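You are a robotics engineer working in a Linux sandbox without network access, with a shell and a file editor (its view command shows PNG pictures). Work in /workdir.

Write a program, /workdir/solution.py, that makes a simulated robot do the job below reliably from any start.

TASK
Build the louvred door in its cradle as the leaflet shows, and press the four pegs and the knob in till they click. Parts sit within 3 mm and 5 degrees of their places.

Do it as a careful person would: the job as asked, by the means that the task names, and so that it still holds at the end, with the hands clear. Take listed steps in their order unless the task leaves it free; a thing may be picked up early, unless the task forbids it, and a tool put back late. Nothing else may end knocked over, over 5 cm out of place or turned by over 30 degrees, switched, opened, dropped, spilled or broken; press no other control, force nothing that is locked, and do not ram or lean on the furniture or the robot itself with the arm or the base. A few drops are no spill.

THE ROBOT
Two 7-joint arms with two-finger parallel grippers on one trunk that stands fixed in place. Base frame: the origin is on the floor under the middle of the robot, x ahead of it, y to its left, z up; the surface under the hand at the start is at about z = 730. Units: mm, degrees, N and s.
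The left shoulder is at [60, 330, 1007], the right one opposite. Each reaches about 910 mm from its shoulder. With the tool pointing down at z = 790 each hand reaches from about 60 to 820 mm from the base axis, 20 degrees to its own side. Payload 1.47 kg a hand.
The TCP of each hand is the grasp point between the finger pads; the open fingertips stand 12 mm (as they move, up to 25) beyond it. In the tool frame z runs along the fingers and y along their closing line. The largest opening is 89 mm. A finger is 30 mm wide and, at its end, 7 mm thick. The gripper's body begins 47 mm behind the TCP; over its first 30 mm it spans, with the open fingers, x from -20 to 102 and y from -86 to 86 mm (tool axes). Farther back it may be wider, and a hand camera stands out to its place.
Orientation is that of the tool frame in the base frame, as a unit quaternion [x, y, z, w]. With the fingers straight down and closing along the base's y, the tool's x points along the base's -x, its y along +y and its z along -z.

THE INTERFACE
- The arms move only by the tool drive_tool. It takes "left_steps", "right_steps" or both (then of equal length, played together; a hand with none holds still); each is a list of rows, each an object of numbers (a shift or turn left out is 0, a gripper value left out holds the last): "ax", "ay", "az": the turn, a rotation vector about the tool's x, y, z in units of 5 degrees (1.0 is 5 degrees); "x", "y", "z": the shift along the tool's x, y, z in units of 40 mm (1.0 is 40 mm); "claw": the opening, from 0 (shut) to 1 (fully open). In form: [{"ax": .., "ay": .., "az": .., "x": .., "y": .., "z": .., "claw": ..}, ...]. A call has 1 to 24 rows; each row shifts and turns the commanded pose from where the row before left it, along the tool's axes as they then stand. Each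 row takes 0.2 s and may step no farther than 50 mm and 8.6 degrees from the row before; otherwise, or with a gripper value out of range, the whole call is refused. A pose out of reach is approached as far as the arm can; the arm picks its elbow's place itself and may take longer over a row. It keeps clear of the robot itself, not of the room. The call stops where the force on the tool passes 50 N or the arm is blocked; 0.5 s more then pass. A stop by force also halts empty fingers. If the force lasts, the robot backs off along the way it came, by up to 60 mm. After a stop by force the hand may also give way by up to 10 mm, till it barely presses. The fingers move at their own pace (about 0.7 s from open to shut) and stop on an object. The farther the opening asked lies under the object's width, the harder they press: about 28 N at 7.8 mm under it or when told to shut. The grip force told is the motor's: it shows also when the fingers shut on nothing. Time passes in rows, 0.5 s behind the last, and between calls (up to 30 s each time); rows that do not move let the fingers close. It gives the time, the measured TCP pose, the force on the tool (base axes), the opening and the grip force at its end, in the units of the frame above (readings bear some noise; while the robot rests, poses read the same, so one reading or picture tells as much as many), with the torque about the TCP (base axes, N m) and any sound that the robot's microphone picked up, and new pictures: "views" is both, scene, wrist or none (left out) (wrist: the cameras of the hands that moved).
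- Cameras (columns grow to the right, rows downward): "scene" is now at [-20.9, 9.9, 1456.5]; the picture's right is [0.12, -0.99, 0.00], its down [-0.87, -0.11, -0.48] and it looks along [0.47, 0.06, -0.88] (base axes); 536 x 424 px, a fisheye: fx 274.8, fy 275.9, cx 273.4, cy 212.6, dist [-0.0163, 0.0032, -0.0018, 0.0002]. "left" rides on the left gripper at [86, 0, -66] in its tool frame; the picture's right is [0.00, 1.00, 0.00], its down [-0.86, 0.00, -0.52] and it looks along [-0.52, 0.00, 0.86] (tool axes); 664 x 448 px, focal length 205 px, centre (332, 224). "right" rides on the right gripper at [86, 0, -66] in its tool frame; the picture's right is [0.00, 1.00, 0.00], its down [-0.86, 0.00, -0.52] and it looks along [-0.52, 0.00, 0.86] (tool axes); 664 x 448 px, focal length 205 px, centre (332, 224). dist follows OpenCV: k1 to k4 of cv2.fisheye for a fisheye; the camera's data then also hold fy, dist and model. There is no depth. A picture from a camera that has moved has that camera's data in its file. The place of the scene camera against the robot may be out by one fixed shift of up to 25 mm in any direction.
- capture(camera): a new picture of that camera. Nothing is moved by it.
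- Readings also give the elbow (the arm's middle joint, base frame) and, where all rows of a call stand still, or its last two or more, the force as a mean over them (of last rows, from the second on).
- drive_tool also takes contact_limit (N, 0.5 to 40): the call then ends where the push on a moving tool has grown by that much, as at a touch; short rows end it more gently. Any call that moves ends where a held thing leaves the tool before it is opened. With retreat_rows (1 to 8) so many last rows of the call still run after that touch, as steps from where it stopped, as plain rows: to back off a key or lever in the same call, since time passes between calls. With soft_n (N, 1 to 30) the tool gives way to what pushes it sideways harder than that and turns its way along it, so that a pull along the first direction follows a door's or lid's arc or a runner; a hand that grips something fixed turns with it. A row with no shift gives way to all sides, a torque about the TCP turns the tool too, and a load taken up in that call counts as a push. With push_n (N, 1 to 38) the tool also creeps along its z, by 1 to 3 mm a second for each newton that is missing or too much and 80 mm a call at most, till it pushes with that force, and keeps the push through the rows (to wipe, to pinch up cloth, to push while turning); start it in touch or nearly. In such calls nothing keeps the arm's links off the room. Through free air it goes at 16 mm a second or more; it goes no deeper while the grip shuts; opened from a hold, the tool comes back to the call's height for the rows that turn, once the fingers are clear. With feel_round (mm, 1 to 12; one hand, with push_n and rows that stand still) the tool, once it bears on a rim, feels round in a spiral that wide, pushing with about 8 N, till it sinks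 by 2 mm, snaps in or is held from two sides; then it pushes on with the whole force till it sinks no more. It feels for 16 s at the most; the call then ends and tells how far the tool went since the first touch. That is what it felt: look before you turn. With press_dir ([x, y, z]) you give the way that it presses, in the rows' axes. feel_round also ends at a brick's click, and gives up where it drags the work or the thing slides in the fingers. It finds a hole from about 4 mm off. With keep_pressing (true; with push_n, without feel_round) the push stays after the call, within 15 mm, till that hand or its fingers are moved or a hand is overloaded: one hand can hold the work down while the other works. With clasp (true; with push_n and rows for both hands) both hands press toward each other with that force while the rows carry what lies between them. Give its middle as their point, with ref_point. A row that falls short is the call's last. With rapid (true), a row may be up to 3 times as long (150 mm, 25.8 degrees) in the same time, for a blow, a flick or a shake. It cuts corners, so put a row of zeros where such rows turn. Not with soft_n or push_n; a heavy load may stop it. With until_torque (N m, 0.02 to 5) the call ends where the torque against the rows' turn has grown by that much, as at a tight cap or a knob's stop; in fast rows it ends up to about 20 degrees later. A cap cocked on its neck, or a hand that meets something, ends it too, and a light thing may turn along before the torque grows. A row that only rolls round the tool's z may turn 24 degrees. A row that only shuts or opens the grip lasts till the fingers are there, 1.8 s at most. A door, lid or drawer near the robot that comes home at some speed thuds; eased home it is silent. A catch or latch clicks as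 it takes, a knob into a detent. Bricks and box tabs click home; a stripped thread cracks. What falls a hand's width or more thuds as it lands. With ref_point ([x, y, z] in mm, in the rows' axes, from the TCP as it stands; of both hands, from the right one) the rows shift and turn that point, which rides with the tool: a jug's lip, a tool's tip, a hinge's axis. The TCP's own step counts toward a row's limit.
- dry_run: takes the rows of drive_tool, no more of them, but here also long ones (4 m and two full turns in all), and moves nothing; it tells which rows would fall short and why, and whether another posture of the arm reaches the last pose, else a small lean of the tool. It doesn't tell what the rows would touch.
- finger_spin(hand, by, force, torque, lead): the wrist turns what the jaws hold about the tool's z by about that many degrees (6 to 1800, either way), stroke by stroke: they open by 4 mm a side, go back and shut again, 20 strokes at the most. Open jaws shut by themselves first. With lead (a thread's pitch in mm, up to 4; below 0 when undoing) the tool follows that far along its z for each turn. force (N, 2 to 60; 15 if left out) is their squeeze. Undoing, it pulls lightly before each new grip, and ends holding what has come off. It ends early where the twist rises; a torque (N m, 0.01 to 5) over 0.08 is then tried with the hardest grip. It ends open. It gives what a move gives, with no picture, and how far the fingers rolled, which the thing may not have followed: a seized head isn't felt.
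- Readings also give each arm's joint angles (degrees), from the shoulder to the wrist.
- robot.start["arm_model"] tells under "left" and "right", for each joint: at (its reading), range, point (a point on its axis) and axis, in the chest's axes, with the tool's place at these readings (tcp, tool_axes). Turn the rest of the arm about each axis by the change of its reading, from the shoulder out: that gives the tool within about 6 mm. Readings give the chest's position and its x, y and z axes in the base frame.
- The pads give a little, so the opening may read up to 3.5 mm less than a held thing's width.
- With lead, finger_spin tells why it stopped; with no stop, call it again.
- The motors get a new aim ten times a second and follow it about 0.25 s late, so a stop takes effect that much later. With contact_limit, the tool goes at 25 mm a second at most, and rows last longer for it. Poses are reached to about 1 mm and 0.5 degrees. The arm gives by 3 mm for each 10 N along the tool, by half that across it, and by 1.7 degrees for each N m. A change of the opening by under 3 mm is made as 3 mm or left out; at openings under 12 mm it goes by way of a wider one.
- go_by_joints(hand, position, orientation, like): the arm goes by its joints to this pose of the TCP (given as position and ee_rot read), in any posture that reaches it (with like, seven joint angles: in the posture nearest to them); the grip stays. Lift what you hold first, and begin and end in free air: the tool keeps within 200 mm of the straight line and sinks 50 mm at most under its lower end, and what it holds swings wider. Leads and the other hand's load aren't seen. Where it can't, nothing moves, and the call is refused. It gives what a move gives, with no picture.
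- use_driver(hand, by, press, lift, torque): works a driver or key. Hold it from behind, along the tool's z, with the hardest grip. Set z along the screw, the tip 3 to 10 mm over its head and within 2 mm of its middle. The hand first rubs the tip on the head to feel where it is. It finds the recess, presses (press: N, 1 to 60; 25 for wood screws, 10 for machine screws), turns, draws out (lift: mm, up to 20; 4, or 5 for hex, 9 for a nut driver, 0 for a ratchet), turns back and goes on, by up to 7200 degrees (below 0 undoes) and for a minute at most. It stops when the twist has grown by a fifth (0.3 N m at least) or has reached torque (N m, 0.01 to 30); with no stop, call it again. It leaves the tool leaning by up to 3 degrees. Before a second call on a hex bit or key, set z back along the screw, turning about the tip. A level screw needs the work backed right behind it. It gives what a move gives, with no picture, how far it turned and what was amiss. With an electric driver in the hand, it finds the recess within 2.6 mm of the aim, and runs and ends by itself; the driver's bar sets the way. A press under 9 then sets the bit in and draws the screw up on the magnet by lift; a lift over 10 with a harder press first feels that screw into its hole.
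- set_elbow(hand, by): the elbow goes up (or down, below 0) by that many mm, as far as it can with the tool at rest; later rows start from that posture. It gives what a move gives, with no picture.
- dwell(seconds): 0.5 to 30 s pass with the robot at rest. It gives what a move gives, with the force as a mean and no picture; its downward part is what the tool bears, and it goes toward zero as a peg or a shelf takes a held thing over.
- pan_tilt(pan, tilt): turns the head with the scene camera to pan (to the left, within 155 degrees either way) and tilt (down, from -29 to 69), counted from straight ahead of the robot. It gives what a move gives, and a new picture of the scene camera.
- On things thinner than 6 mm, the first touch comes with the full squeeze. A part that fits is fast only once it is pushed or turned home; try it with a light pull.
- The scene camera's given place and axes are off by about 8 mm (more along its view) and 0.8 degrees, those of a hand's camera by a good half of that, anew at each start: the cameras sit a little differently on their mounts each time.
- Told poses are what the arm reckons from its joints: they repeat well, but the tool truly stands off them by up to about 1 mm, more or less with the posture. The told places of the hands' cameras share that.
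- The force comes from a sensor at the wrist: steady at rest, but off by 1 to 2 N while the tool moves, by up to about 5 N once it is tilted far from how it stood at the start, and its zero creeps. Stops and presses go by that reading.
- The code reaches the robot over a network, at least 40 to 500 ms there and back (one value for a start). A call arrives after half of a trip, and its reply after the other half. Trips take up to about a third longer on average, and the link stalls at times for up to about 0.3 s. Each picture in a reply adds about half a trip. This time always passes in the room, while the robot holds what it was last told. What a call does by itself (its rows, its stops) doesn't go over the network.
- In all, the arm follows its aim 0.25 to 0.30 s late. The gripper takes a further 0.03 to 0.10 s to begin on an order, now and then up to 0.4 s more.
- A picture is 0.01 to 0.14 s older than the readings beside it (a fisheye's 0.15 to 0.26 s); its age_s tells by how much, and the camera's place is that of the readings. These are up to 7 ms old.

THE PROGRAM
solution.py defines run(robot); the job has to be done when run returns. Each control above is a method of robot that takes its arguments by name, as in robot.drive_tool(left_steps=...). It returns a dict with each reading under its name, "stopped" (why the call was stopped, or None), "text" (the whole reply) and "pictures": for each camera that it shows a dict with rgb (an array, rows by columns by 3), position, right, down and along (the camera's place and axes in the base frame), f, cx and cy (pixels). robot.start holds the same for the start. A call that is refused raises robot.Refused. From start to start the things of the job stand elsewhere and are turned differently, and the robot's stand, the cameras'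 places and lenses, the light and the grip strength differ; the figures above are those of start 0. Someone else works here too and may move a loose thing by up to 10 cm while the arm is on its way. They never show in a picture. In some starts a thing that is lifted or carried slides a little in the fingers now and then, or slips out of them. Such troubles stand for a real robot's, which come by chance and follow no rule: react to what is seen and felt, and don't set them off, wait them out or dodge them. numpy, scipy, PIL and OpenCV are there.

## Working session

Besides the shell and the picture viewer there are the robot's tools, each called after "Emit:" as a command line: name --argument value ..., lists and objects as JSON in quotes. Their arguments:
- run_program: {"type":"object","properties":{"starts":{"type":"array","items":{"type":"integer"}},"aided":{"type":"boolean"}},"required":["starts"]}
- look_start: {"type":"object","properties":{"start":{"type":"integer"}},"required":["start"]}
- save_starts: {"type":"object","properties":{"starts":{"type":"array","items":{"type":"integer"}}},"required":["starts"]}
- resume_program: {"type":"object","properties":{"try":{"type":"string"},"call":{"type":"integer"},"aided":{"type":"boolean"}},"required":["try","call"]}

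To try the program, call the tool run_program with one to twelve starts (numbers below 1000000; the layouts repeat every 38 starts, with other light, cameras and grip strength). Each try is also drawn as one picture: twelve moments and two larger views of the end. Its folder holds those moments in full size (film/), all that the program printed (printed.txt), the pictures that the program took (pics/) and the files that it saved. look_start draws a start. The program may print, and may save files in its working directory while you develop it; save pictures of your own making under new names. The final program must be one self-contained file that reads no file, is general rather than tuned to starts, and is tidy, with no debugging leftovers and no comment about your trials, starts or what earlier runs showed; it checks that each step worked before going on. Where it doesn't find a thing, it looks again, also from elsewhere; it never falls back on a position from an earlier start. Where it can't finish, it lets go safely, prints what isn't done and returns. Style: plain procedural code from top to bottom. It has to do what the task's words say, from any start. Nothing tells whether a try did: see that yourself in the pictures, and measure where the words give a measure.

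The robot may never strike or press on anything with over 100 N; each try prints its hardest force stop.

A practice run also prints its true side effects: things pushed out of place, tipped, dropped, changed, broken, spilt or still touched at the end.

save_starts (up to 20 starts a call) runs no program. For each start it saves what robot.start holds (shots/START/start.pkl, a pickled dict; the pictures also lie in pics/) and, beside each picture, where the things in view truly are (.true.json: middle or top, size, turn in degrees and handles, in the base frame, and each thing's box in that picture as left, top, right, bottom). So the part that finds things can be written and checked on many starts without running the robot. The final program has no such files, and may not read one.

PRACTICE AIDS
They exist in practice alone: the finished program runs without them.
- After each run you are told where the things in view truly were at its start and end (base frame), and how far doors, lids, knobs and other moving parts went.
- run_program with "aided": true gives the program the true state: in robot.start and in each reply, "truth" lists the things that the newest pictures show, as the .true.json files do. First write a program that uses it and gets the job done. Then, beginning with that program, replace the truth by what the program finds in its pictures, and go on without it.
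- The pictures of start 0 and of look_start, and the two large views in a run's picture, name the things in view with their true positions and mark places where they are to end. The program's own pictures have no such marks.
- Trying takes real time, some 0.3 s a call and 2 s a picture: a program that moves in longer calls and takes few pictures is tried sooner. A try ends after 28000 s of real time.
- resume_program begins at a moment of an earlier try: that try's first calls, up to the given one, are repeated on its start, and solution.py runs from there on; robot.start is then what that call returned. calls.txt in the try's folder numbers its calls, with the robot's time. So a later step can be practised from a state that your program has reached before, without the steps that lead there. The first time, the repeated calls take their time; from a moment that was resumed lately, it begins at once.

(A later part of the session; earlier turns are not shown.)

```bash
cd /workdir; cat src/50_plan.py
```

```text
# ---------------------------------------------------------------- arms and paths

ROOM = np.array([((150, -900, 600), (1100, 900, TABLE)), ((-200, -470, 600), (180, 470, 765)), centred(100, 100, 765, 1500),
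                 ((-15, 255, 765), (135, 405, 1080)), ((-15, -405, 765), (135, -255, 1080))], float)
JOINT_RANGE = np.array([[-165, -75, -165, 40, -166, -85, -168], [165, 105, 165, 170, 166, 150, 168]])


def load_arms(start):
    chest = frame(np.array(start['chest axes']).T, start['chest position'])
    for hand in HANDS:
        at, axis, point, tcp, axes = (np.array(start['arm_model'][hand][key]) for key in ('at', 'axis', 'point', 'tcp', 'tool_axes'))
        ARM[hand] = dict(at=at, axis=unit(axis @ chest[:3, :3].T), point=apply(chest, point),
                         tool=chest @ frame(turn(turn_of(axes.T)), tcp))


def reading(hand, name):
    return np.array(STATE['readings'][f'{hand}_{name}'], float)


def tool_pose(hand):
    return frame(Rotation.from_quat(reading(hand, 'ee_rot')).as_matrix(), reading(hand, 'position'))


def other(hand):
    return HANDS[1 - HANDS.index(hand)]


def held():
    return [t for t in THINGS if 'grip' in t]


def forward(hand, q):
    """For rows of joint angles: the tool's pose, each joint's axis and a point on that axis."""
    arm = ARM[hand]
    R = turn((q - arm['at'])[..., None] * arm['axis'])
    joints = frame(R, arm['point'] - (R @ arm['point'][..., None])[..., 0])
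    links = np.stack(list(itertools.accumulate(joints.swapaxes(0, 1), np.matmul)), 1)
    axes = (links[..., :3, :3] @ arm['axis'][..., None])[..., 0]
    return links[:, -1] @ arm['tool'], axes, apply(links, arm['point'][:, None])[:, :, 0]


def solve(hand, goals, q, rounds, lever=300):
    """Joint angles near q that bring the tool to the goals, and what is left of the way, in mm at that lever."""
    for _ in range(rounds):
        tool, axes, points = forward(hand, q)
        turns = np.radians(turn_of(goals[:, :3, :3] @ tool[:, :3, :3].swapaxes(1, 2)))
        error = np.c_[goals[:, :3, 3] - tool[:, :3, 3], lever * turns]
        J = np.concatenate([np.cross(axes, tool[:, None, :3, 3] - points), lever * axes], 2)
        step = np.degrees(J @ np.linalg.solve(J.swapaxes(1, 2) @ J + 300 * np.eye(6), error[..., None]))[..., 0]
        q = q + step * 25 / np.maximum(abs(step).max(1, keepdims=True), 25)
        q[:, 3] = np.clip(q[:, 3], *JOINT_RANGE[:, 3])
    return q, norm(error)


def arm_solids(hand, q):
    """The boxes of hand, forearm and load for rows of joint angles."""
    tool, _, points = forward(hand, q)
    parts = [solids(tool, gripper_boxes(float(reading(hand, 'grip_width')))),
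             solids(line_frames(points[:, 3], points[:, 4], Z), np.array([centred(100, 100, 0, 400)]))]
    return joined(parts + [solids(tool @ t['grip'], SHAPES[t['kind']]['boxes']) for t in held() if t['hand'] == hand])


def hard_solids(*ignored):
    return joined([solids_of(without(*ignored, *held())), solids(np.eye(4), ROOM)])


def clutter_solids():
    return solids(np.eye(4), np.reshape(CLUTTER, (-1, 2, 3)))


def strain(q):
    """A cost for postures that are twisted, near a joint's end or with the wrist straight."""
    margin = np.minimum(q - JOINT_RANGE[0], JOINT_RANGE[1] - q)
    cost = np.exp(-np.maximum(margin, 0) / 7).sum(1) * 3 + np.exp(-(q[:, 5] / 15) ** 2) + (q[:, 2] / 60) ** 2 + (q[:, 4] / 120) ** 2
    return np.where(margin.min(1) >= 0, cost, np.inf)


def postures(hand, legs):
    """For each series of tool poses, the easiest posture in which to begin it, and its cost."""
    shoulder, way = ARM[hand]['point'][0], ARM[hand]['axis'][0, 2]
    wrist = apply(legs[:, 0], -247 * Z[None])[:, 0] - shoulder
    seeds = np.array([[-swivel, 0, swivel, 100, 0, 70, roll] for swivel in (0, -40, 40) for roll in (-90, 90)], float)
    q = (seeds + way * np.degrees(np.arctan2(wrist[:, 1], wrist[:, 0]))[:, None, None] * np.eye(7)[0]).reshape(-1, 7)
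    goals = legs.repeat(len(seeds), 0)
    q = first = (solve(hand, goals[:, 0], q, 22)[0] + 180) % 360 - 180
    cost = np.zeros(len(q))
    for k in range(legs.shape[1]):
        q, error = solve(hand, goals[:, k], q, 5)
        cost = np.maximum(cost, np.where(error < 1, strain(q), np.inf))
        forearm = [part[..., 16:17, :, :] if part.ndim > 2 else part[16:17] for part in arm_solids(hand, q)]
        cost += np.where(clearance(forearm, hard_solids())[:, 0] < 12, np.inf, 0)
    cost = (cost + abs(first - reading(hand, 'joint angles')).max(1) / 400).reshape(len(legs), -1)
    return first.reshape(len(legs), -1, 7)[np.arange(len(legs)), cost.argmin(1)], cost.min(1)


def waypoints(hand, ends, scatter):
    """Postures above and behind the direct way between two postures."""
    lifts = np.array([(0, 0, 45), (0, 0, 100), (0, 0, 170), (-60, 0, 30), (-60, 0, 130), (-130, 0, 80)])
    q = (ends[0] + np.array([0, 0.3, 0.7, 1])[:, None] * (ends[1] - ends[0])).repeat(len(lifts), 0)
    goals = shift(np.tile(lifts, (4, 1)) + RANDOM.normal(0, scatter, (len(q), 3))) @ forward(hand, q)[0]
    q = solve(hand, goals, q, 10, 80)[0]
    return q[np.isfinite(strain(q))]


def find_path(hand, goal):
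    """The postures through which to go by joints, so that arm and load keep clear of everything."""
    ends = np.array([reading(hand, 'joint angles'), goal])
    frames, half = arm_solids(other(hand), reading(other(hand), 'joint angles')[None])
    avoid = joined([hard_solids(), clutter_solids(), (frames[0], half + 10)])
    end_solids = arm_solids(hand, ends)
    end_gaps, nodes = clearance(end_solids, avoid), ends

    def is_free(q, margin):
        movers, places = arm_solids(hand, q), forward(hand, q)[0][:, :3, 3]
        gone = norm(movers[0][:, None, :, :3, 3] - end_solids[0][..., :3, 3])
        needed = np.minimum(margin, (end_gaps - 1.5 + gone * (margin - 6) / 80).min(1))
        bulge = norm(places - np.linspace(places[0], places[-1], len(q))).max()
        sink = places[[0, -1], 2].min() - places[:, 2].min()
        return bulge < 160 and sink < 35 and np.all(clearance(movers, avoid) >= needed)

    for margin, scatter in ((18, 0), (16, 40), (12, 60), (9, 80), (6, 80)):
        nodes = np.concatenate([nodes, waypoints(hand, ends, scatter)])
        nodes = np.array([q for k, q in enumerate(nodes) if k < 2 or is_free(q[None], margin)])
        turns = abs(nodes[:, None] - nodes)
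        costs, passed = 1.3 + turns.max(2) / 55 + turns.sum(2) / 400, set()
        for _ in range(150):
            before, route = dijkstra(costs, indices=0, return_predecessors=True)[1], [1]
            while route[0] > 0:
                route.insert(0, before[route[0]])
            if route[0] < 0:
                break
            for a, b in set(zip(route, route[1:])) - passed:
                if not is_free(np.linspace(nodes[a], nodes[b], int(turns[a, b].max() / 1.5) + 3), margin):
                    costs[a, b] = costs[b, a] = np.inf
                    break
                passed.add((a, b))
            else:
                return nodes[route[1:]]
    raise Trouble('no free path')


# ---------------------------------------------------------------- grasps

# For each kind: how deep it sits in its seat, how deep it is pushed before it is let go, and with what force.
FITS = {'hinge stile': (11.3, 11.3, 7), 'knob stile': (24, 24, 9), 'rail': (24, 13, 6), 'slat': (18, 9, 6),
        'peg': (22, 14, 4.5), 'knob': (10, 8, 4.5)}
HOVER, LIFT, STAND_OFF = 60, 38, 11
EASY = 12       # a plan that costs less than this is taken without looking for a better one
SIDEWAYS = frame(np.array([Z, X, Y]).T)


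def grip_sites(kind):
    """Pairs of faces to hold a part by, as frames with y along the closing line, half sizes and contact points."""
    model, sites = SHAPES[kind], []
    for box in model['boxes'][-1:] if model['round'] else model['boxes']:
        for axes in [SIDEWAYS] if 'stile' in kind else [np.eye(4), spin(90 * Z)][:2 - model['round']]:
            half = abs((box[1] - box[0]) @ axes[:3, :3]) / 2
            across = [0] if model['round'] else np.arange(1 - half[0], half[0], 2)
            points = list(itertools.product(across, [0], np.arange(1 - half[2], half[2], 2)))
            sites.append((shift(box.mean(0)) @ axes, half, np.array(points), 18 if model['round'] else 4))
    if kind == 'peg':
        sites.append((spin(90 * X), np.array([6, 21, 6]), np.array([[1.5, 0, 0], [-1.5, 0, 0]]), 40))
    return sites


def grasps_of(kind):
    """The ways to hold a part: tool poses in its frame, with widths, openings, contact points and costs."""
    if kind not in GRASPS:
        found, own = [], solids(np.eye(4), SHAPES[kind]['boxes'])
        for site, (hx, hy, hz), points, weight in grip_sites(kind):
            for tilt in range(0, 91, 15):
                across, along = 15.5 * turn(tilt * Z)[:2, 0]
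                leads = {9, 12, 15, 22, 30, 42, 2 * hz - 3, 2 * hz - 1.2} if hz < 100 else set()
                leads = [lead for lead in leads if lead < 45] + [hz + along] * int(hz > 30)
                sinks = {hx - 1.2, hx - 4, 9 - hx, 1, 8, 15.5, round(2 * across - 2, 1)}
                tips = frame(turn((180 + tilt) * Y), [(across - sink, 0, hz - lead + along) for lead in leads for sink in sinks])
                local = apply(inverse(tips), points)
                touch = (abs(local[..., 0]) < 14) & (local[..., 2] < -1.5) & (local[..., 2] > -36)
                for tip, contact in zip(tips, touch):
                    if contact.sum() * weight < 60:
                        continue
                    middle = points[contact].mean(0)
                    spread = np.sqrt(np.mean(norm(points[contact] - middle) ** 2))
                    cost = 30 / np.sqrt(contact.sum() * weight) + 3 / (1 + spread) + abs(apply(inverse(tip), middle[None])[0, 0]) / 20
                    for mirror, side, room in itertools.product((0 * X, X, Y, Z), (0, 180), (8, 3.5)):
                        mirrored = site @ spin(180 * mirror)
                        tool = mirrored @ tip @ spin(side * Z) @ shift(-fingertip(2 * hy) * Z)
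                        found.append((tool, 2 * hy, 2 * (hy + room), apply(mirrored, middle[None])[0], cost + 4 / room))
        grasps = dict(zip(('tool', 'width', 'opening', 'contact', 'cost'), map(np.array, zip(*found))))
        gaps_to_part = clearance(hand_solids(grasps['tool'], grasps['width'] + 3), own)
        fine = (gaps_to_part[:, :6].min(1) > 1) & (gaps_to_part[:, 6:].min(1) > 4)
        for back in (15, 30):
            fine &= clearance(hand_solids(grasps['tool'] @ shift(-back * Z), grasps['opening']), own).min(1) > 2
        GRASPS[kind] = {key: value[fine] for key, value in grasps.items()}
    return GRASPS[kind]


def hand_solids(tools, widths):
    distinct_widths, index = np.unique(np.broadcast_to(widths, len(tools)), return_inverse=True)
    return solids(tools, np.reshape([gripper_boxes(width) for width in distinct_widths], (-1, 16, 2, 3))[index])


def risk(stops, hard):
    """A cost for bringing the hand to a series of stops, each given as tool poses and openings."""
    shape_of_all, clutter = stops[0][0].shape[:-2], clutter_solids()
    tilt = np.degrees(np.arccos(np.clip(-stops[0][0][..., 2, 2], -1, 1))).ravel()
    worst = np.where(tilt < 92, 0, np.inf)
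    for tools, widths in stops:
        live = np.flatnonzero(np.isfinite(worst))
        boxes = hand_solids(tools.reshape(-1, 4, 4)[live], np.broadcast_to(widths, shape_of_all).ravel()[live])
        gap = clearance(boxes, hard, 14)
        fingers, body = gap[:, :4].min(1), gap[:, 4:].min(1)
        free = (fingers > 0.3) & (body > 2.5)
        to_clutter = clearance((boxes[0][free], boxes[1][free]), clutter, 14).min(1)
        cost = 2 * np.exp(-fingers[free] / 2) + 5 * np.exp(-body[free] / 4) + 5 * np.exp(-np.maximum(to_clutter, -6) / 5)
        worst[live[free]], worst[live[~free]] = np.maximum(worst[live[free]], cost), np.inf
    return (worst + (tilt / 60) ** 2).reshape(shape_of_all)


def backed(tools, distance):
    return tools @ shift(-distance * Z)


def equivalents(kind, pose):
    """The poses that a part cannot be told from; a round one is rolled with its x or z axis upward first."""
    if not SHAPES[kind]['round']:
        return pose @ SHAPES[kind]['flips']
    roll = np.degrees(np.arctan2(pose[2, 1], pose[2, 0]))
    return pose @ spin((roll + np.arange(0, 360, 15))[:, None] * Z)


def sagging(kind, grasps, poses):
    """A cost for holding a part off its middle, for each grasp and pose of the part."""
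    volume = np.prod(SHAPES[kind]['boxes'][:, 1] - SHAPES[kind]['boxes'][:, 0], axis=1).sum()
    return norm((poses[:, :3, :3] @ grasps['contact'].T)[:, :2].transpose(2, 0, 1)) * volume / 6e6


def letting_go(width):
    return np.maximum(12.2, width + 6)


def pick_options(part, grasps):
    """For each grasp and each equivalent pose of the part: the tool poses of the pick and their cost."""
    poses = equivalents(part['kind'], part['pose'])[:None if SHAPES[part['kind']]['round'] else 1]
    tools, opening = poses @ grasps['tool'][:, None], grasps['opening'][:, None]
    stops = [(backed(tools, back), opening) for back in (0, 20, HOVER)] + [(tools, grasps['width'][:, None])]
    cost = risk(stops, hard_solids(part)) + sagging(part['kind'], grasps, poses)
    return np.stack([backed(tools, HOVER), tools, shift(LIFT * Z) @ tools], 2), cost


def mouth_pose(berth, kind):
    """The pose of a part that is about to enter a berth, and the direction out of it."""
    base = berth['owner']['pose']
    way = base[:3, :3] @ berth['way']
    return shift(berth['depth'] * way) @ base @ berth['pose'], way


def place_options(part, grasps, berths):
    """For each grasp and each way into the berths: the tool poses of the placing and their cost."""
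    kind, legs, costs = part['kind'], [], []
    for berth in berths:
        mouth, way = mouth_pose(berth, kind)
        poses = equivalents(kind, mouth)
        tools, opening = poses @ grasps['tool'][:, None], letting_go(grasps['width'])[:, None]
        before, inside = shift(STAND_OFF * way) @ tools, shift(-berth['push'] * way) @ tools
        stops = [(backed(inside, back), opening) for back in (0, 20, HOVER)] + [(before, grasps['width'][:, None])]
        sight = unit(poses[:, :3, 3] - (tools @ CAMERA)[..., :3, 3]) @ way
        costs.append(risk(stops, hard_solids(part)) + sagging(kind, grasps, poses) + 1.5 * (1 + sight) * (berth['depth'] > 0))
        legs.append(np.stack([before, inside, backed(inside, HOVER)], 2))
    return np.concatenate(legs, 1), np.concatenate(costs, 1)


def stretch(hand, legs):
    """A quick guess at the cost of reaching tool poses."""
    distance = norm(backed(legs, 247)[..., :3, 3] - ARM[hand]['point'][0]).max(-1)
    return np.where(distance < 715, np.exp((distance - 690) / 40), np.inf)


def plan_transfer(part, berths, hands=HANDS):
    """The best hand and grasp that can both pick a part and put it into one of the berths, or None."""
    grasps = grasps_of(part['kind'])
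    picks, pick_costs = pick_options(part, grasps)
    usable = np.isfinite(pick_costs.min(1))
    grasps, picks, pick_costs = {key: value[usable] for key, value in grasps.items()}, picks[usable], pick_costs[usable]
    places, place_costs = place_options(part, grasps, berths)
    turned = np.unique(grasps['tool'][:, :3, :3].round(2) + 0, axis=0, return_inverse=True)[1].ravel()
    best = None
    for hand in hands:
        total = (grasps['cost'][:, None] + pick_costs + stretch(hand, picks))[:, :, None] + (place_costs + stretch(hand, places))[:, None]
        g, i, j = np.unravel_index(np.argsort(total, axis=None)[:np.isfinite(total).sum()], total.shape)
        if not len(g):
            continue
        chosen = np.sort(np.unique(np.c_[turned[g], i, j][:20000], axis=0, return_index=True)[1])[:80]
        g, i, j = g[chosen], i[chosen], j[chosen]
        q, effort = postures(hand, np.concatenate([picks[g, i], places[g, j]]))
        change = abs(q[:len(g)] - q[len(g):]).max(1) / 300 + 0.6 * (hand != STATE.get('working', hand))
        cost = total[g, i, j] + effort[:len(g)] + effort[len(g):] + change
        k = cost.argmin()
        if cost[k] < (best['cost'] if best else np.inf):
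            best = dict(part=part, hand=hand, posture=q[k], cost=cost[k], tool=inverse(part['pose']) @ picks[g[k], i[k], 1],
                        width=grasps['width'][g[k]], opening=grasps['opening'][g[k]], place=places[g[k], j[k], 0])
    return best
```

```bash
cd /workdir; cat src/60_move.py
```

```text
# ---------------------------------------------------------------- moving and looking

def command(name, **arguments):
    """Gives the robot an order and keeps its readings. A held part follows the hand."""
    robot = STATE['robot']
    try:
        reply = STATE['readings'] = getattr(robot, name)(**arguments)
    except robot.Refused as refusal:
        raise Trouble(f'{name} was refused: {refusal}') from refusal
    for part in held():
        part['pose'] = tool_pose(part['hand']) @ part['grip']
        if reading(part['hand'], 'grip_width') < max(1, part['width'] - 6):
            del part['grip']
            raise Trouble(f"the {part['kind']} slipped out")
    return reply


def glide(hand, goal, step=25, limit=None):
    """Moves the tool straight to a pose, with a limit only till it is pushed back that hard. Tells how far it fell short."""
    relative = inverse(tool_pose(hand)) @ goal
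    way, rotation = relative[:3, 3], turn_of(relative[:3, :3])
    count = int(min(24, 1 + max(norm(way) / step, norm(rotation) / 5)))
    shifts = way @ turn(np.arange(count)[:, None] * rotation / count)
    rows = [dict(zip(('x', 'y', 'z', 'ax', 'ay', 'az'), (np.r_[s / 40, rotation / 5] / count).tolist())) for s in shifts]
    command('drive_tool', **{hand + '_steps': rows}, **({'contact_limit': limit} if limit else {}))
    return norm(reading(hand, 'position') - goal[:3, 3])


def glide_freely(hand, goal, step=25, limit=None):
    if glide(hand, goal, step, limit) > 7:
        raise Trouble('the hand was held up')


def set_opening(hand, width):
    return command('drive_tool', **{hand + '_steps': [{'claw': min(1, float(width) / 89)}]})


def travel(hand, posture):
    """Takes an arm to a posture round all that is known, once the other arm is out of the way."""
    if STATE.get('working') == other(hand):
        park()
    STATE['working'] = hand
    for q in find_path(hand, posture):
        goal = forward(hand, q[None])[0][0]
        command('go_by_joints', hand=hand, position=goal[:3, 3].tolist(), like=q.tolist(),
                orientation=Rotation.from_matrix(goal[:3, :3]).as_quat().tolist())
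        if norm(reading(hand, 'position') - goal[:3, 3]) > 10:
            raise Trouble('the arm was held up')


def travel_to_any(hand, tools):
    """Takes the tool to whichever of these poses is easiest to reach."""
    q, cost = postures(hand, tools[:, None])
    if not np.isfinite(cost).any():
        raise Trouble('out of reach')
    travel(hand, q[(cost + abs(q - reading(hand, 'joint angles')).max(1) / 100).argmin()])


def park():
    hand = STATE.get('working')
    if hand:
        side = 1 if hand == 'left' else -1
        travel_to_any(hand, frame(pointing(60 * side), (300, 480 * side, 1130))[None])
        STATE['working'] = None


def look(hand):
    reply = command('drive_tool', **{hand + '_steps': [{}]}, views='wrist')
    return make_view(hand, reply['pictures'][hand], reply)


# Where each hand's camera stands to see the whole bench: x, y and the tool's yaw.
LOOKOUTS = {'left': ((300, 330, 25), (300, 130, 25), (450, 130, 25), (450, 330, 25), (430, 120, 90), (560, 200, 160)),
            'right': ((280, -240, -25), (280, -20, -25), (470, -20, -25), (470, -240, -25), (400, 0, -90), (560, -100, -160))}


def look_over_bench(scatter):
    """Pictures of the whole bench, taken from above all that may stand on it."""
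    views, CLUTTER[:] = [], [((200, -700, TABLE), (1000, 700, 975))]
    for hand in HANDS:
        set_opening(hand, 0)
        for x, y, yaw in LOOKOUTS[hand]:
            place = np.array([x, y, 1100]) + RANDOM.uniform(-scatter, scatter, 3) * (1, 1, 0)
            travel_to_any(hand, (frame(pointing(yaw, -15), place) @ shift(-CAMERA[:3, 3]))[None])
            views.append(look(hand))
    return views


def look_closely(points, height):
    """Pictures from straight above each of these points, by the hand on their side, as low as is safe."""
    hand, views = HANDS[int(points[:, 1].mean() < 100)], []
    set_opening(hand, 0)
    for point in points:
        for rise in (0, 50, 100, 200):
            place = point * (1, 1, 0) + (height + rise) * Z
            tools = frame([pointing(yaw, -10) for yaw in range(0, 360, 45)], place) @ shift(-CAMERA[:3, 3])
            tools = tools[clearance(hand_solids(tools, 0), joined([hard_solids(), clutter_solids()])).min(1) > 19]
            if len(tools) and np.isfinite(postures(hand, tools[:, None])[1]).any():
                travel_to_any(hand, tools)
                views.append(look(hand))
                break
    return views


# ---------------------------------------------------------------- keeping track of things

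def built():
    return [t for t in THINGS if 'seat' in t]


def loose(kind):
    return [t for t in all_of(kind) if 'seat' not in t]


def level_door():
    """Sets the cradle flat on the bench and what is built into its seats."""
    cradle = the('cradle')
    cradle['pose'] = upright(cradle['pose'], TABLE)
    for part in built():
        part['pose'] = cradle['pose'] @ part['seat']


def door_freedoms(shifts=2):
    play = [freedom([t], 0.25, 0.08) if 'stile' in t['kind'] else freedom([t], 0.5, 0.6) for t in built()]
    return [freedom([the('cradle')] + built(), shifts, 0.25)] + play


def fit_all(views, calibrate=False):
    door, others = door_freedoms(), without(the('cradle'), *built(), *all_of('rack'))
    free = door + [freedom([t], (5, 5, 0.7), (0.05, 0.05, 2) if t['kind'] in FIXTURES else 2) for t in others]
    fingers = [freedom(sum(map(fingers_in, views), []), 1e-3, 1e-3)] if calibrate else []
    fit(views, free + fingers, calibrate=calibrate)


def find_fixtures(views):
    """Keeps the cradle and blocks where the pictures still show them, and looks for them otherwise."""
    for kind in FIXTURES:
        for fixture in all_of(kind):
            fit(views, door_freedoms(5) if kind == 'cradle' else [freedom([fixture], (5, 5, 0.1), (0.02, 0.02, 3))])
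            if support(views, fixture) < 0.55:
                THINGS[:] = without(fixture)
        search(views, kind, 1 - len(all_of(kind)), 0.4)
        if not all_of(kind):
            raise Trouble(f'the {kind} was not found')
        level_door()


def find_parts(views, kinds):
    for kind in kinds:
        if kind in STORES and len(all_of(kind)) < COUNTS[kind]:
            take_stock(views, [kind])
        search(views, kind, COUNTS[kind] - len(all_of(kind)), 0.44)
    for stile in loose('hinge stile') + loose('knob stile'):
        if stile['pose'][:3, 0] @ the('cradle')['pose'][:3, 0] < 0:
            stile['pose'] = stile['pose'] @ spin(180 * Z)


def survey():
    """Finds everything anew. The first time it also finds how the cameras sit."""
    park()
    views, first = look_over_bench(0 if not THINGS else 30), not GREY
    THINGS[:] = [t for t in THINGS if 'seat' in t or t['kind'] in FIXTURES + ('rack',)]
    if first:
        start = STATE['robot'].start
        opened = [make_view(hand, start['pictures'][hand], start) for hand in HANDS]
        calibrate_on_fingers(opened + views[::3])
        for view in views:
            mask_hand(view)
    find_fixtures(views)
    if first:
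        fit_all(views + opened, calibrate=True)
        measure_grey(views)
    take_stock(views, STORES)
    if first:
        fit_all(views + opened, calibrate=True)
    find_parts(views, COUNTS)
    stiles = loose('hinge stile') + loose('knob stile')
    if len(stiles) == 2 and not all_of('rack'):
        THINGS.append(dict(kind='rack', pose=upright((stiles[0]['pose'] + stiles[1]['pose']) / 2, TABLE)))
    map_clutter(views)


def survey_closely(kind):
    """Looks for small parts from close by, all round the block that they are kept in."""
    ring = np.array([(x, y * side, 0) for x, side in ((-95, 1), (95, -1)) for y in (120, 0, -120)])
    views = look_closely(apply(the('rail block')['pose'], ring), TABLE + 200)
    THINGS[:] = without(*loose(kind))
    fit(views, [freedom([the('rail block')], (3, 3, 0.5), (0.02, 0.02, 2))])
    find_parts(views, [kind])
```

```bash
cd /workdir; cat src/70_job.py
```

```text
# ---------------------------------------------------------------- picking and placing

def check_part(hand, part):
    """Looks at a part from close by and corrects its pose. Tells by how much."""
    views, before = [look(hand)], part['pose']
    blocks = [freedom([the(kind)], (3, 3, 0.7), (0.05, 0.05, 1)) for kind in FIXTURES[1:]]
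    tried = []
    for pose in [before] + [before @ spin(180 * X)] * int(part['kind'] == 'peg' and before[2, 2] < 0.5):
        part['pose'] = pose
        fit(views, [freedom([part], (3, 3, 0.7), 2)] + blocks, (5, 4, 2, 1.5))
        tried.append((merit(views, part), part['pose']))
    value, part['pose'] = max(tried, key=lambda pair: pair[0])
    if value < 0.3:
        raise Trouble(f"the {part['kind']} is not where it was")
    return apart(part['kind'], part['pose'], before)


def pick(plan):
    """Takes a part as planned. Tells whether it did: one that lies a little differently needs a new plan."""
    hand, part = plan['hand'], plan['part']
    travel(hand, plan['posture'])
    set_opening(hand, plan['opening'])
    if check_part(hand, part) > 6:
        return False
    goal = part['pose'] @ plan['tool']
    glide_freely(hand, backed(goal, 22))
    glide_freely(hand, backed(goal, 12), 5, 6)
    near_bench = clearance(hand_solids(shift(-2.5 * Z)[None] @ goal, plan['opening']), hard_solids(part))[0, :2].min() < 0
    if glide(hand, shift(-2.5 * near_bench * Z) @ goal, 3, 4) > 7:
        raise Trouble('the fingers were held up')
    set_opening(hand, 0)
    if not max(1, plan['width'] - 5) < reading(hand, 'grip_width') < plan['width'] + 2:
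        raise Trouble(f"the {part['kind']} was missed")
    slack = inverse(tool_pose(hand)) @ goal
    grip = frame(turn(turn_of(slack[:3, :3]) * Y), slack[:3, 3] * (1, 0, 1)) @ inverse(plan['tool'])
    part.update(hand=hand, grip=grip, gripped=grip, views=[], width=plan['width'], origin=part['pose'])
    glide_freely(hand, shift(LIFT * Z) @ tool_pose(hand), 8)
    return True


SLIDES = np.array([(x, 0, z, 0, angle, 0) for x in range(-8, 9, 2) for z in range(-8, 13, 2) for angle in np.arange(-30, 31, 1.5)])


def check_grip(part, view):
    """Works out how the held part sits in the fingers, from the pictures since it last slid there."""
    tool, pads = view['tool'], shift(15 * Z)

    def fitted(grip, views, freeness):
        part['pose'] = tool @ grip
        loose_grip = freedom([part], (freeness, 0.2, freeness), (0.3, 0.6 * freeness, 0.4), tool @ pads)
        fit([dict(v, tool=tool) for v in views], [loose_grip], (3, 2, 1.5))
        return inverse(tool) @ part['pose'], support([view], part)

    part['views'] = part['views'][:2] + part['views'][2:][-1:] + [view]
    grip, value = fitted(part['gripped'], part['views'], 1)
    slid = pads @ twist(SLIDES) @ inverse(pads) @ grip
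    scores = pose_scores([view], part['kind'], tool @ slid, 80, False) * (1 - norm(SLIDES) / 200)
    slid, slid_value = fitted(slid[scores.argmax()], [view], 2)
    if slid_value > value + max(0.06, 0.4 * (1 - value)):
        grip, part['gripped'], part['views'] = slid, slid, [view]
    part.update(grip=grip, pose=tool @ grip)


def check_aim(part, owner):
    """Looks where a berth's owner stands against the held part."""
    view = look(part['hand'])
    check_grip(part, view)
    level_door()
    fit([view], [freedom([owner], 2, 0.3)] if 'block' in owner['kind'] else door_freedoms())
    if support([view], owner) < 0.25:
        raise Trouble(f"the {owner['kind']} is not where it was")


def plan_placing(part, berths):
    """For a held part: the berth, the turn that makes its pose an equivalent one, and the posture at a gate in front."""
    hand, kind = part['hand'], part['kind']
    grasp = dict(tool=inverse(part['grip'])[None], width=np.array([part['width']]), contact=np.zeros((1, 3)))
    legs, costs = (values[0] for values in place_options(part, grasp, berths))
    options = np.argsort(costs)[:min(6, np.isfinite(costs).sum())]
    if not len(options):
        return None
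    chosen = [berths[k * len(berths) // len(costs)] for k in options]
    compass = turn(np.arange(0, 360, 22.5)[:, None] * Z) @ X
    ways = 45 * np.array([np.r_[compass, unit(compass + Z), [mouth_pose(berth, kind)[1]]] for berth in chosen])
    path = shift(np.linspace(0, ways, 6, axis=2)) @ legs[options, 0][:, None, None]
    movers = solids(path, gripper_boxes(part['width'])), solids(path @ part['grip'], SHAPES[kind]['boxes'])
    gap = clearance(joined(movers), joined([hard_solids(), clutter_solids()])).min(-1)
    cost = costs[options, None] + np.exp(-gap / 3).sum(-1) + 4 * np.exp(-gap[..., -1] / 8) + ways[..., 0] / 200 + stretch(hand, path)
    i, j = np.unravel_index(np.argsort(cost, axis=None)[:50], cost.shape)
    q, effort = postures(hand, np.concatenate([path[i, j, -1:], legs[options[i]]], 1))
    k = (cost[i, j] + effort).argmin()
    if np.isfinite(cost[i, j][k] + effort[k]):
        return chosen[i[k]], inverse(mouth_pose(chosen[i[k]], kind)[0]) @ shift(-STAND_OFF * mouth_pose(chosen[i[k]], kind)[1]) @ legs[options[i[k]], 0] @ part['grip'], q[k]


TAPS = ((0, 0), (0, 0), (0, 1.6), (0, -1.6), (1.1, 0), (-1.1, 0), (1.1, -1.6), (-1.1, 1.6), (1.1, 1.6), (-1.1, -1.6), (0, 3.2), (0, -3.2))


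def line_up(hand, goal, way, corners):
    """Brings the corners of a held part's leading end in line with where they are at the goal, just short of it."""
    for height in (7, 5, 3.5, 2.5, 1.5):
        errors = apply(goal, corners) - apply(tool_pose(hand), corners)
        if height < 5 and norm(np.cross(errors, way)).max() < 0.45:
            break
        askew = norm(np.cross(errors - errors.mean(0), way)).max() > 0.25
        glide(hand, shift(height * way) @ (goal if askew or height == 7 else shift(errors.mean(0)) @ tool_pose(hand)))


def insert(part, berth, equivalent):
    """Lines the held part up by eye and feels it into its berth, a little aside each time that it strikes the rim."""
    hand, kind = part['hand'], part['kind']
    low, high = min(SHAPES[kind]['boxes'], key=lambda box: box[0, 2])
    for aside in (None,) + TAPS:
        check_aim(part, berth['owner'])
        mouth, way = mouth_pose(berth, kind)
        goal = mouth @ shift((*(aside or (0, 0)), 0)) @ equivalent @ inverse(part['grip'])
        if aside is None:
            glide_freely(hand, shift(STAND_OFF * way) @ goal, 5, 6)
            continue
        corners = apply(inverse(equivalent @ inverse(part['grip'])), np.array([low, [*high[:2], low[2]]]))

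        def depth():
            return np.mean(apply(goal, corners) - apply(tool_pose(hand), corners), 0) @ way

        line_up(hand, goal, way, corners)
        glide(hand, shift((depth() - berth['push'] - 2) * way) @ tool_pose(hand), 2, FITS[kind][2])
        if depth() > berth['push'] - 2.5:
            return
        glide(hand, shift((depth() + STAND_OFF) * way) @ tool_pose(hand), 8)
    raise Trouble(f'the {kind} would not go in')


def let_go(part):
    hand = part['hand']
    del part['grip'], part['views']
    set_opening(hand, letting_go(part['width']))
    glide_freely(hand, backed(tool_pose(hand), HOVER), 12)


def place(part, berths):
    """Puts the held part into one of the berths. Tells which, or None if the way it is held suits none."""
    plan = plan_placing(part, berths)
    if plan:
        berth, equivalent, posture = plan
        travel(part['hand'], posture)
        insert(part, berth, equivalent)
        let_go(part)
        return berth


def resting_places(kind):
    """The free berths in the blocks from which a part can be taken again with a better grip."""
    if kind not in STORES:
        return []
    block, poses = the(STORES[kind][0]), STORES[kind][1]
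    depth, push = FITS[kind][:2]
    if kind == 'peg':
        poses, depth, push = [frame(turn(yaw * Z) @ turn(90 * Y), (0, y, 36)) for y in (-20, 50) for yaw in (0, 90, 270)], 0, 0
    others = solids_of([t for t in without(*held()) if t['kind'] in COUNTS])
    return [dict(owner=block, pose=pose, way=Z, depth=depth, push=push) for pose in poses
            if clearance(solids(block['pose'] @ pose, SHAPES[kind]['boxes']), others).min() > 8]


def put_down(part):
    """Frees the hand of a part: into its block if that can be done, else where it was taken."""
    berth = place(part, resting_places(part['kind'])) if resting_places(part['kind']) else None
    if berth:
        part['pose'] = berth['owner']['pose'] @ berth['pose']
        return
    goal = part['origin'] @ inverse(part['grip'])
    travel_to_any(part['hand'], (shift(LIFT * Z) @ goal)[None])
    glide(part['hand'], shift(-2 * Z) @ goal, 4, 5)
    let_go(part)


# ---------------------------------------------------------------- the door

PINNED = turn(-90 * Y)
# The leaflet's steps: the part, its pose in the cradle's frame and the part that takes it.
STEPS = ([('hinge stile', shift((0, 0, 67)), 'cradle')]
         + [('rail', shift((0, y, 144)), 'hinge stile') for y in RAIL_Y[::-1]]
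         + [('slat', frame(turn(SLANT * Z), (0, y, 138.3)), 'hinge stile') for y in SLAT_Y[::-1]]
         + [('knob stile', shift((0, 0, 221)), 'hinge stile')]
         + [('peg', frame(PINNED, (-13, y, z)), stile) for z, stile in ((216, 'knob stile'), (72, 'hinge stile')) for y in RAIL_Y]
         + [('knob', frame(PINNED, (-20.5, 0, 221 + KNOB_Z)), 'knob stile')])


def door_berth(kind, seat, owner):
    owner = the(owner)
    pose = inverse(owner.get('seat', np.eye(4))) @ seat
    return dict(owner=owner, pose=pose, way=pose[:3, 2], depth=FITS[kind][0], push=FITS[kind][1])


def check_seat(hand, part, seat):
    """Looks whether a part is in its seat. Tells how far it stands out of it."""
    views = [look(hand)]
    level_door()
    fit(views, door_freedoms())
    home, tried = the('cradle')['pose'] @ seat, []
    for proud in (0, 5, 10):
        part['pose'] = home @ shift(proud * Z)
        fit(views, [freedom([part], (0.5, 0.5, 3), 1, part['pose'])], (2, 1.5))
        tried.append((merit(views, part), part['pose']))
    value, part['pose'] = max(tried, key=lambda pair: pair[0])
    if value < 0.25:
        raise Trouble(f"the {part['kind']} is not in its seat")
    return (inverse(home) @ part['pose'])[2, 3]


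def press_home(part):
    """Pinches a peg or the knob against the back of the door till it clicks, since a push would move the cradle."""
    head = part['seat'] @ shift(SHAPES[part['kind']]['boxes'][..., 2].max() * Z)
    span = (34 if part['kind'] == 'peg' else 14) - head[0, 3]
    pads = [spin(yaw * Z) @ spin(90 * X) @ shift((aside, 0, lead - fingertip(span + 4)))
            for yaw in range(0, 360, 10) for aside in (-7, 0, 7) for lead in (8, 12, 16)]
    in_door = head @ shift(-span / 2 * Z) @ np.array(pads)
    level_door()
    closed, proud = the('cradle')['pose'] @ in_door, min(4, (89 - span) / 2 - 4) * (the('cradle')['pose'] @ head)[:3, 2]
    tools = shift(proud) @ closed
    cost = risk([(backed(tools, back), 89) for back in (0, 20, HOVER)] + [(closed, span + 6)], hard_solids(part))
    options = np.argsort(cost)[:min(80, np.isfinite(cost).sum())]
    plans = [postures(hand, np.stack([backed(tools[options], HOVER), tools[options]], 1)) for hand in HANDS]
    total = np.array([cost[options] + effort + 0.6 * (hand != STATE['working']) for hand, (_, effort) in zip(HANDS, plans)])
    if not np.isfinite(total).any():
        raise Trouble(f"no way to press the {part['kind']}")
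    h, k = np.unravel_index(total.argmin(), total.shape)
    hand = HANDS[h]
    set_opening(hand, 89)
    travel(hand, plans[h][0][k])
    check_seat(hand, part, part['seat'])
    goal = the('cradle')['pose'] @ in_door[options[k]]
    glide_freely(hand, backed(shift(proud) @ goal, 25))
    glide_freely(hand, shift(proud) @ goal, 4, 4.5)
    glide(hand, goal)
    clicked = 'heard' in set_opening(hand, 0)['text']
    width = reading(hand, 'grip_width')
    set_opening(hand, 89)
    glide_freely(hand, backed(tool_pose(hand), HOVER))
    if not clicked and not span - 5 < width < span - 1.5:
        raise Trouble(f"the {part['kind']} did not click")
    part['home'] = True


def best_plan(parts, berths):
    """A plan for the first of these parts that allows an easy one, or else the best there is."""
    plans = []
    for part in parts:
        plans += filter(None, [plan_transfer(part, berths)])
        if plans and plans[-1]['cost'] < EASY:
            break
    return min(plans, key=lambda plan: plan['cost'], default=None)


def build_in(kind, seat, owner):
    """Brings a loose part of this kind into a seat, by way of its block if it cannot be gripped for that as it lies."""
    for _ in range(5):
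        level_door()
        parts = sorted(loose(kind), key=lambda t: t['pose'][:3, 3] @ (0.2, -1, -3))
        if not parts:
            raise Trouble(f'no {kind} was found')
        berths = [door_berth(kind, seat, owner)]
        plan = direct = best_plan(parts, berths)
        if (not direct or direct['cost'] > EASY) and resting_places(kind):
            staged = best_plan(parts, resting_places(kind))
            plan = staged if staged and (not direct or staged['cost'] + 5 < direct['cost']) else direct
        if not plan:
            raise Trouble(f'no way to grip a {kind}')
        if not pick(plan):
            continue
        part = plan['part']
        check_grip(part, look(plan['hand']))
        if plan is direct and place(part, berths):
            check_seat(plan['hand'], part, seat)
            part['seat'] = seat
            return
        put_down(part)
    raise Trouble(f'no {kind} could be brought to its seat')


def recover():
    """Frees the hands and finds everything anew."""
    for part in held():
        put_down(part)
    if STATE['working']:
        hand = STATE['working']
        set_opening(hand, max(12.2, reading(hand, 'grip_width') + 6))
        glide(hand, backed(tool_pose(hand), 40), 5, 8)
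    survey()


def do_step(kind, seat, owner):
    if not any(t['seat'] is seat for t in built()):
        if kind in ('peg', 'knob') and not STATE.get('looked closely'):
            survey_closely('peg')
            STATE['looked closely'] = True
        build_in(kind, seat, owner)
    for part in built():
        if SHAPES[part['kind']]['round'] and 'home' not in part:
            press_home(part)


def work(steps, prepare):
    troubles = 0
    while steps and troubles < 2:
        try:
            if prepare:
                prepare()
            do_step(*steps[0])
            steps, prepare = steps[1:], None
        except Trouble as trouble:
            print(f'{steps[0][0]}: {trouble}')
            troubles, prepare = troubles + 1, recover
    if steps:
        print('Not done:', ', '.join(kind for kind, _, _ in steps))
    park()


def run(robot):
    STATE.update(robot=robot, readings=robot.start, working='right')
    MOUNT.update({hand: CAMERA for hand in HANDS})
    load_arms(robot.start)
    work(STEPS, survey)
```

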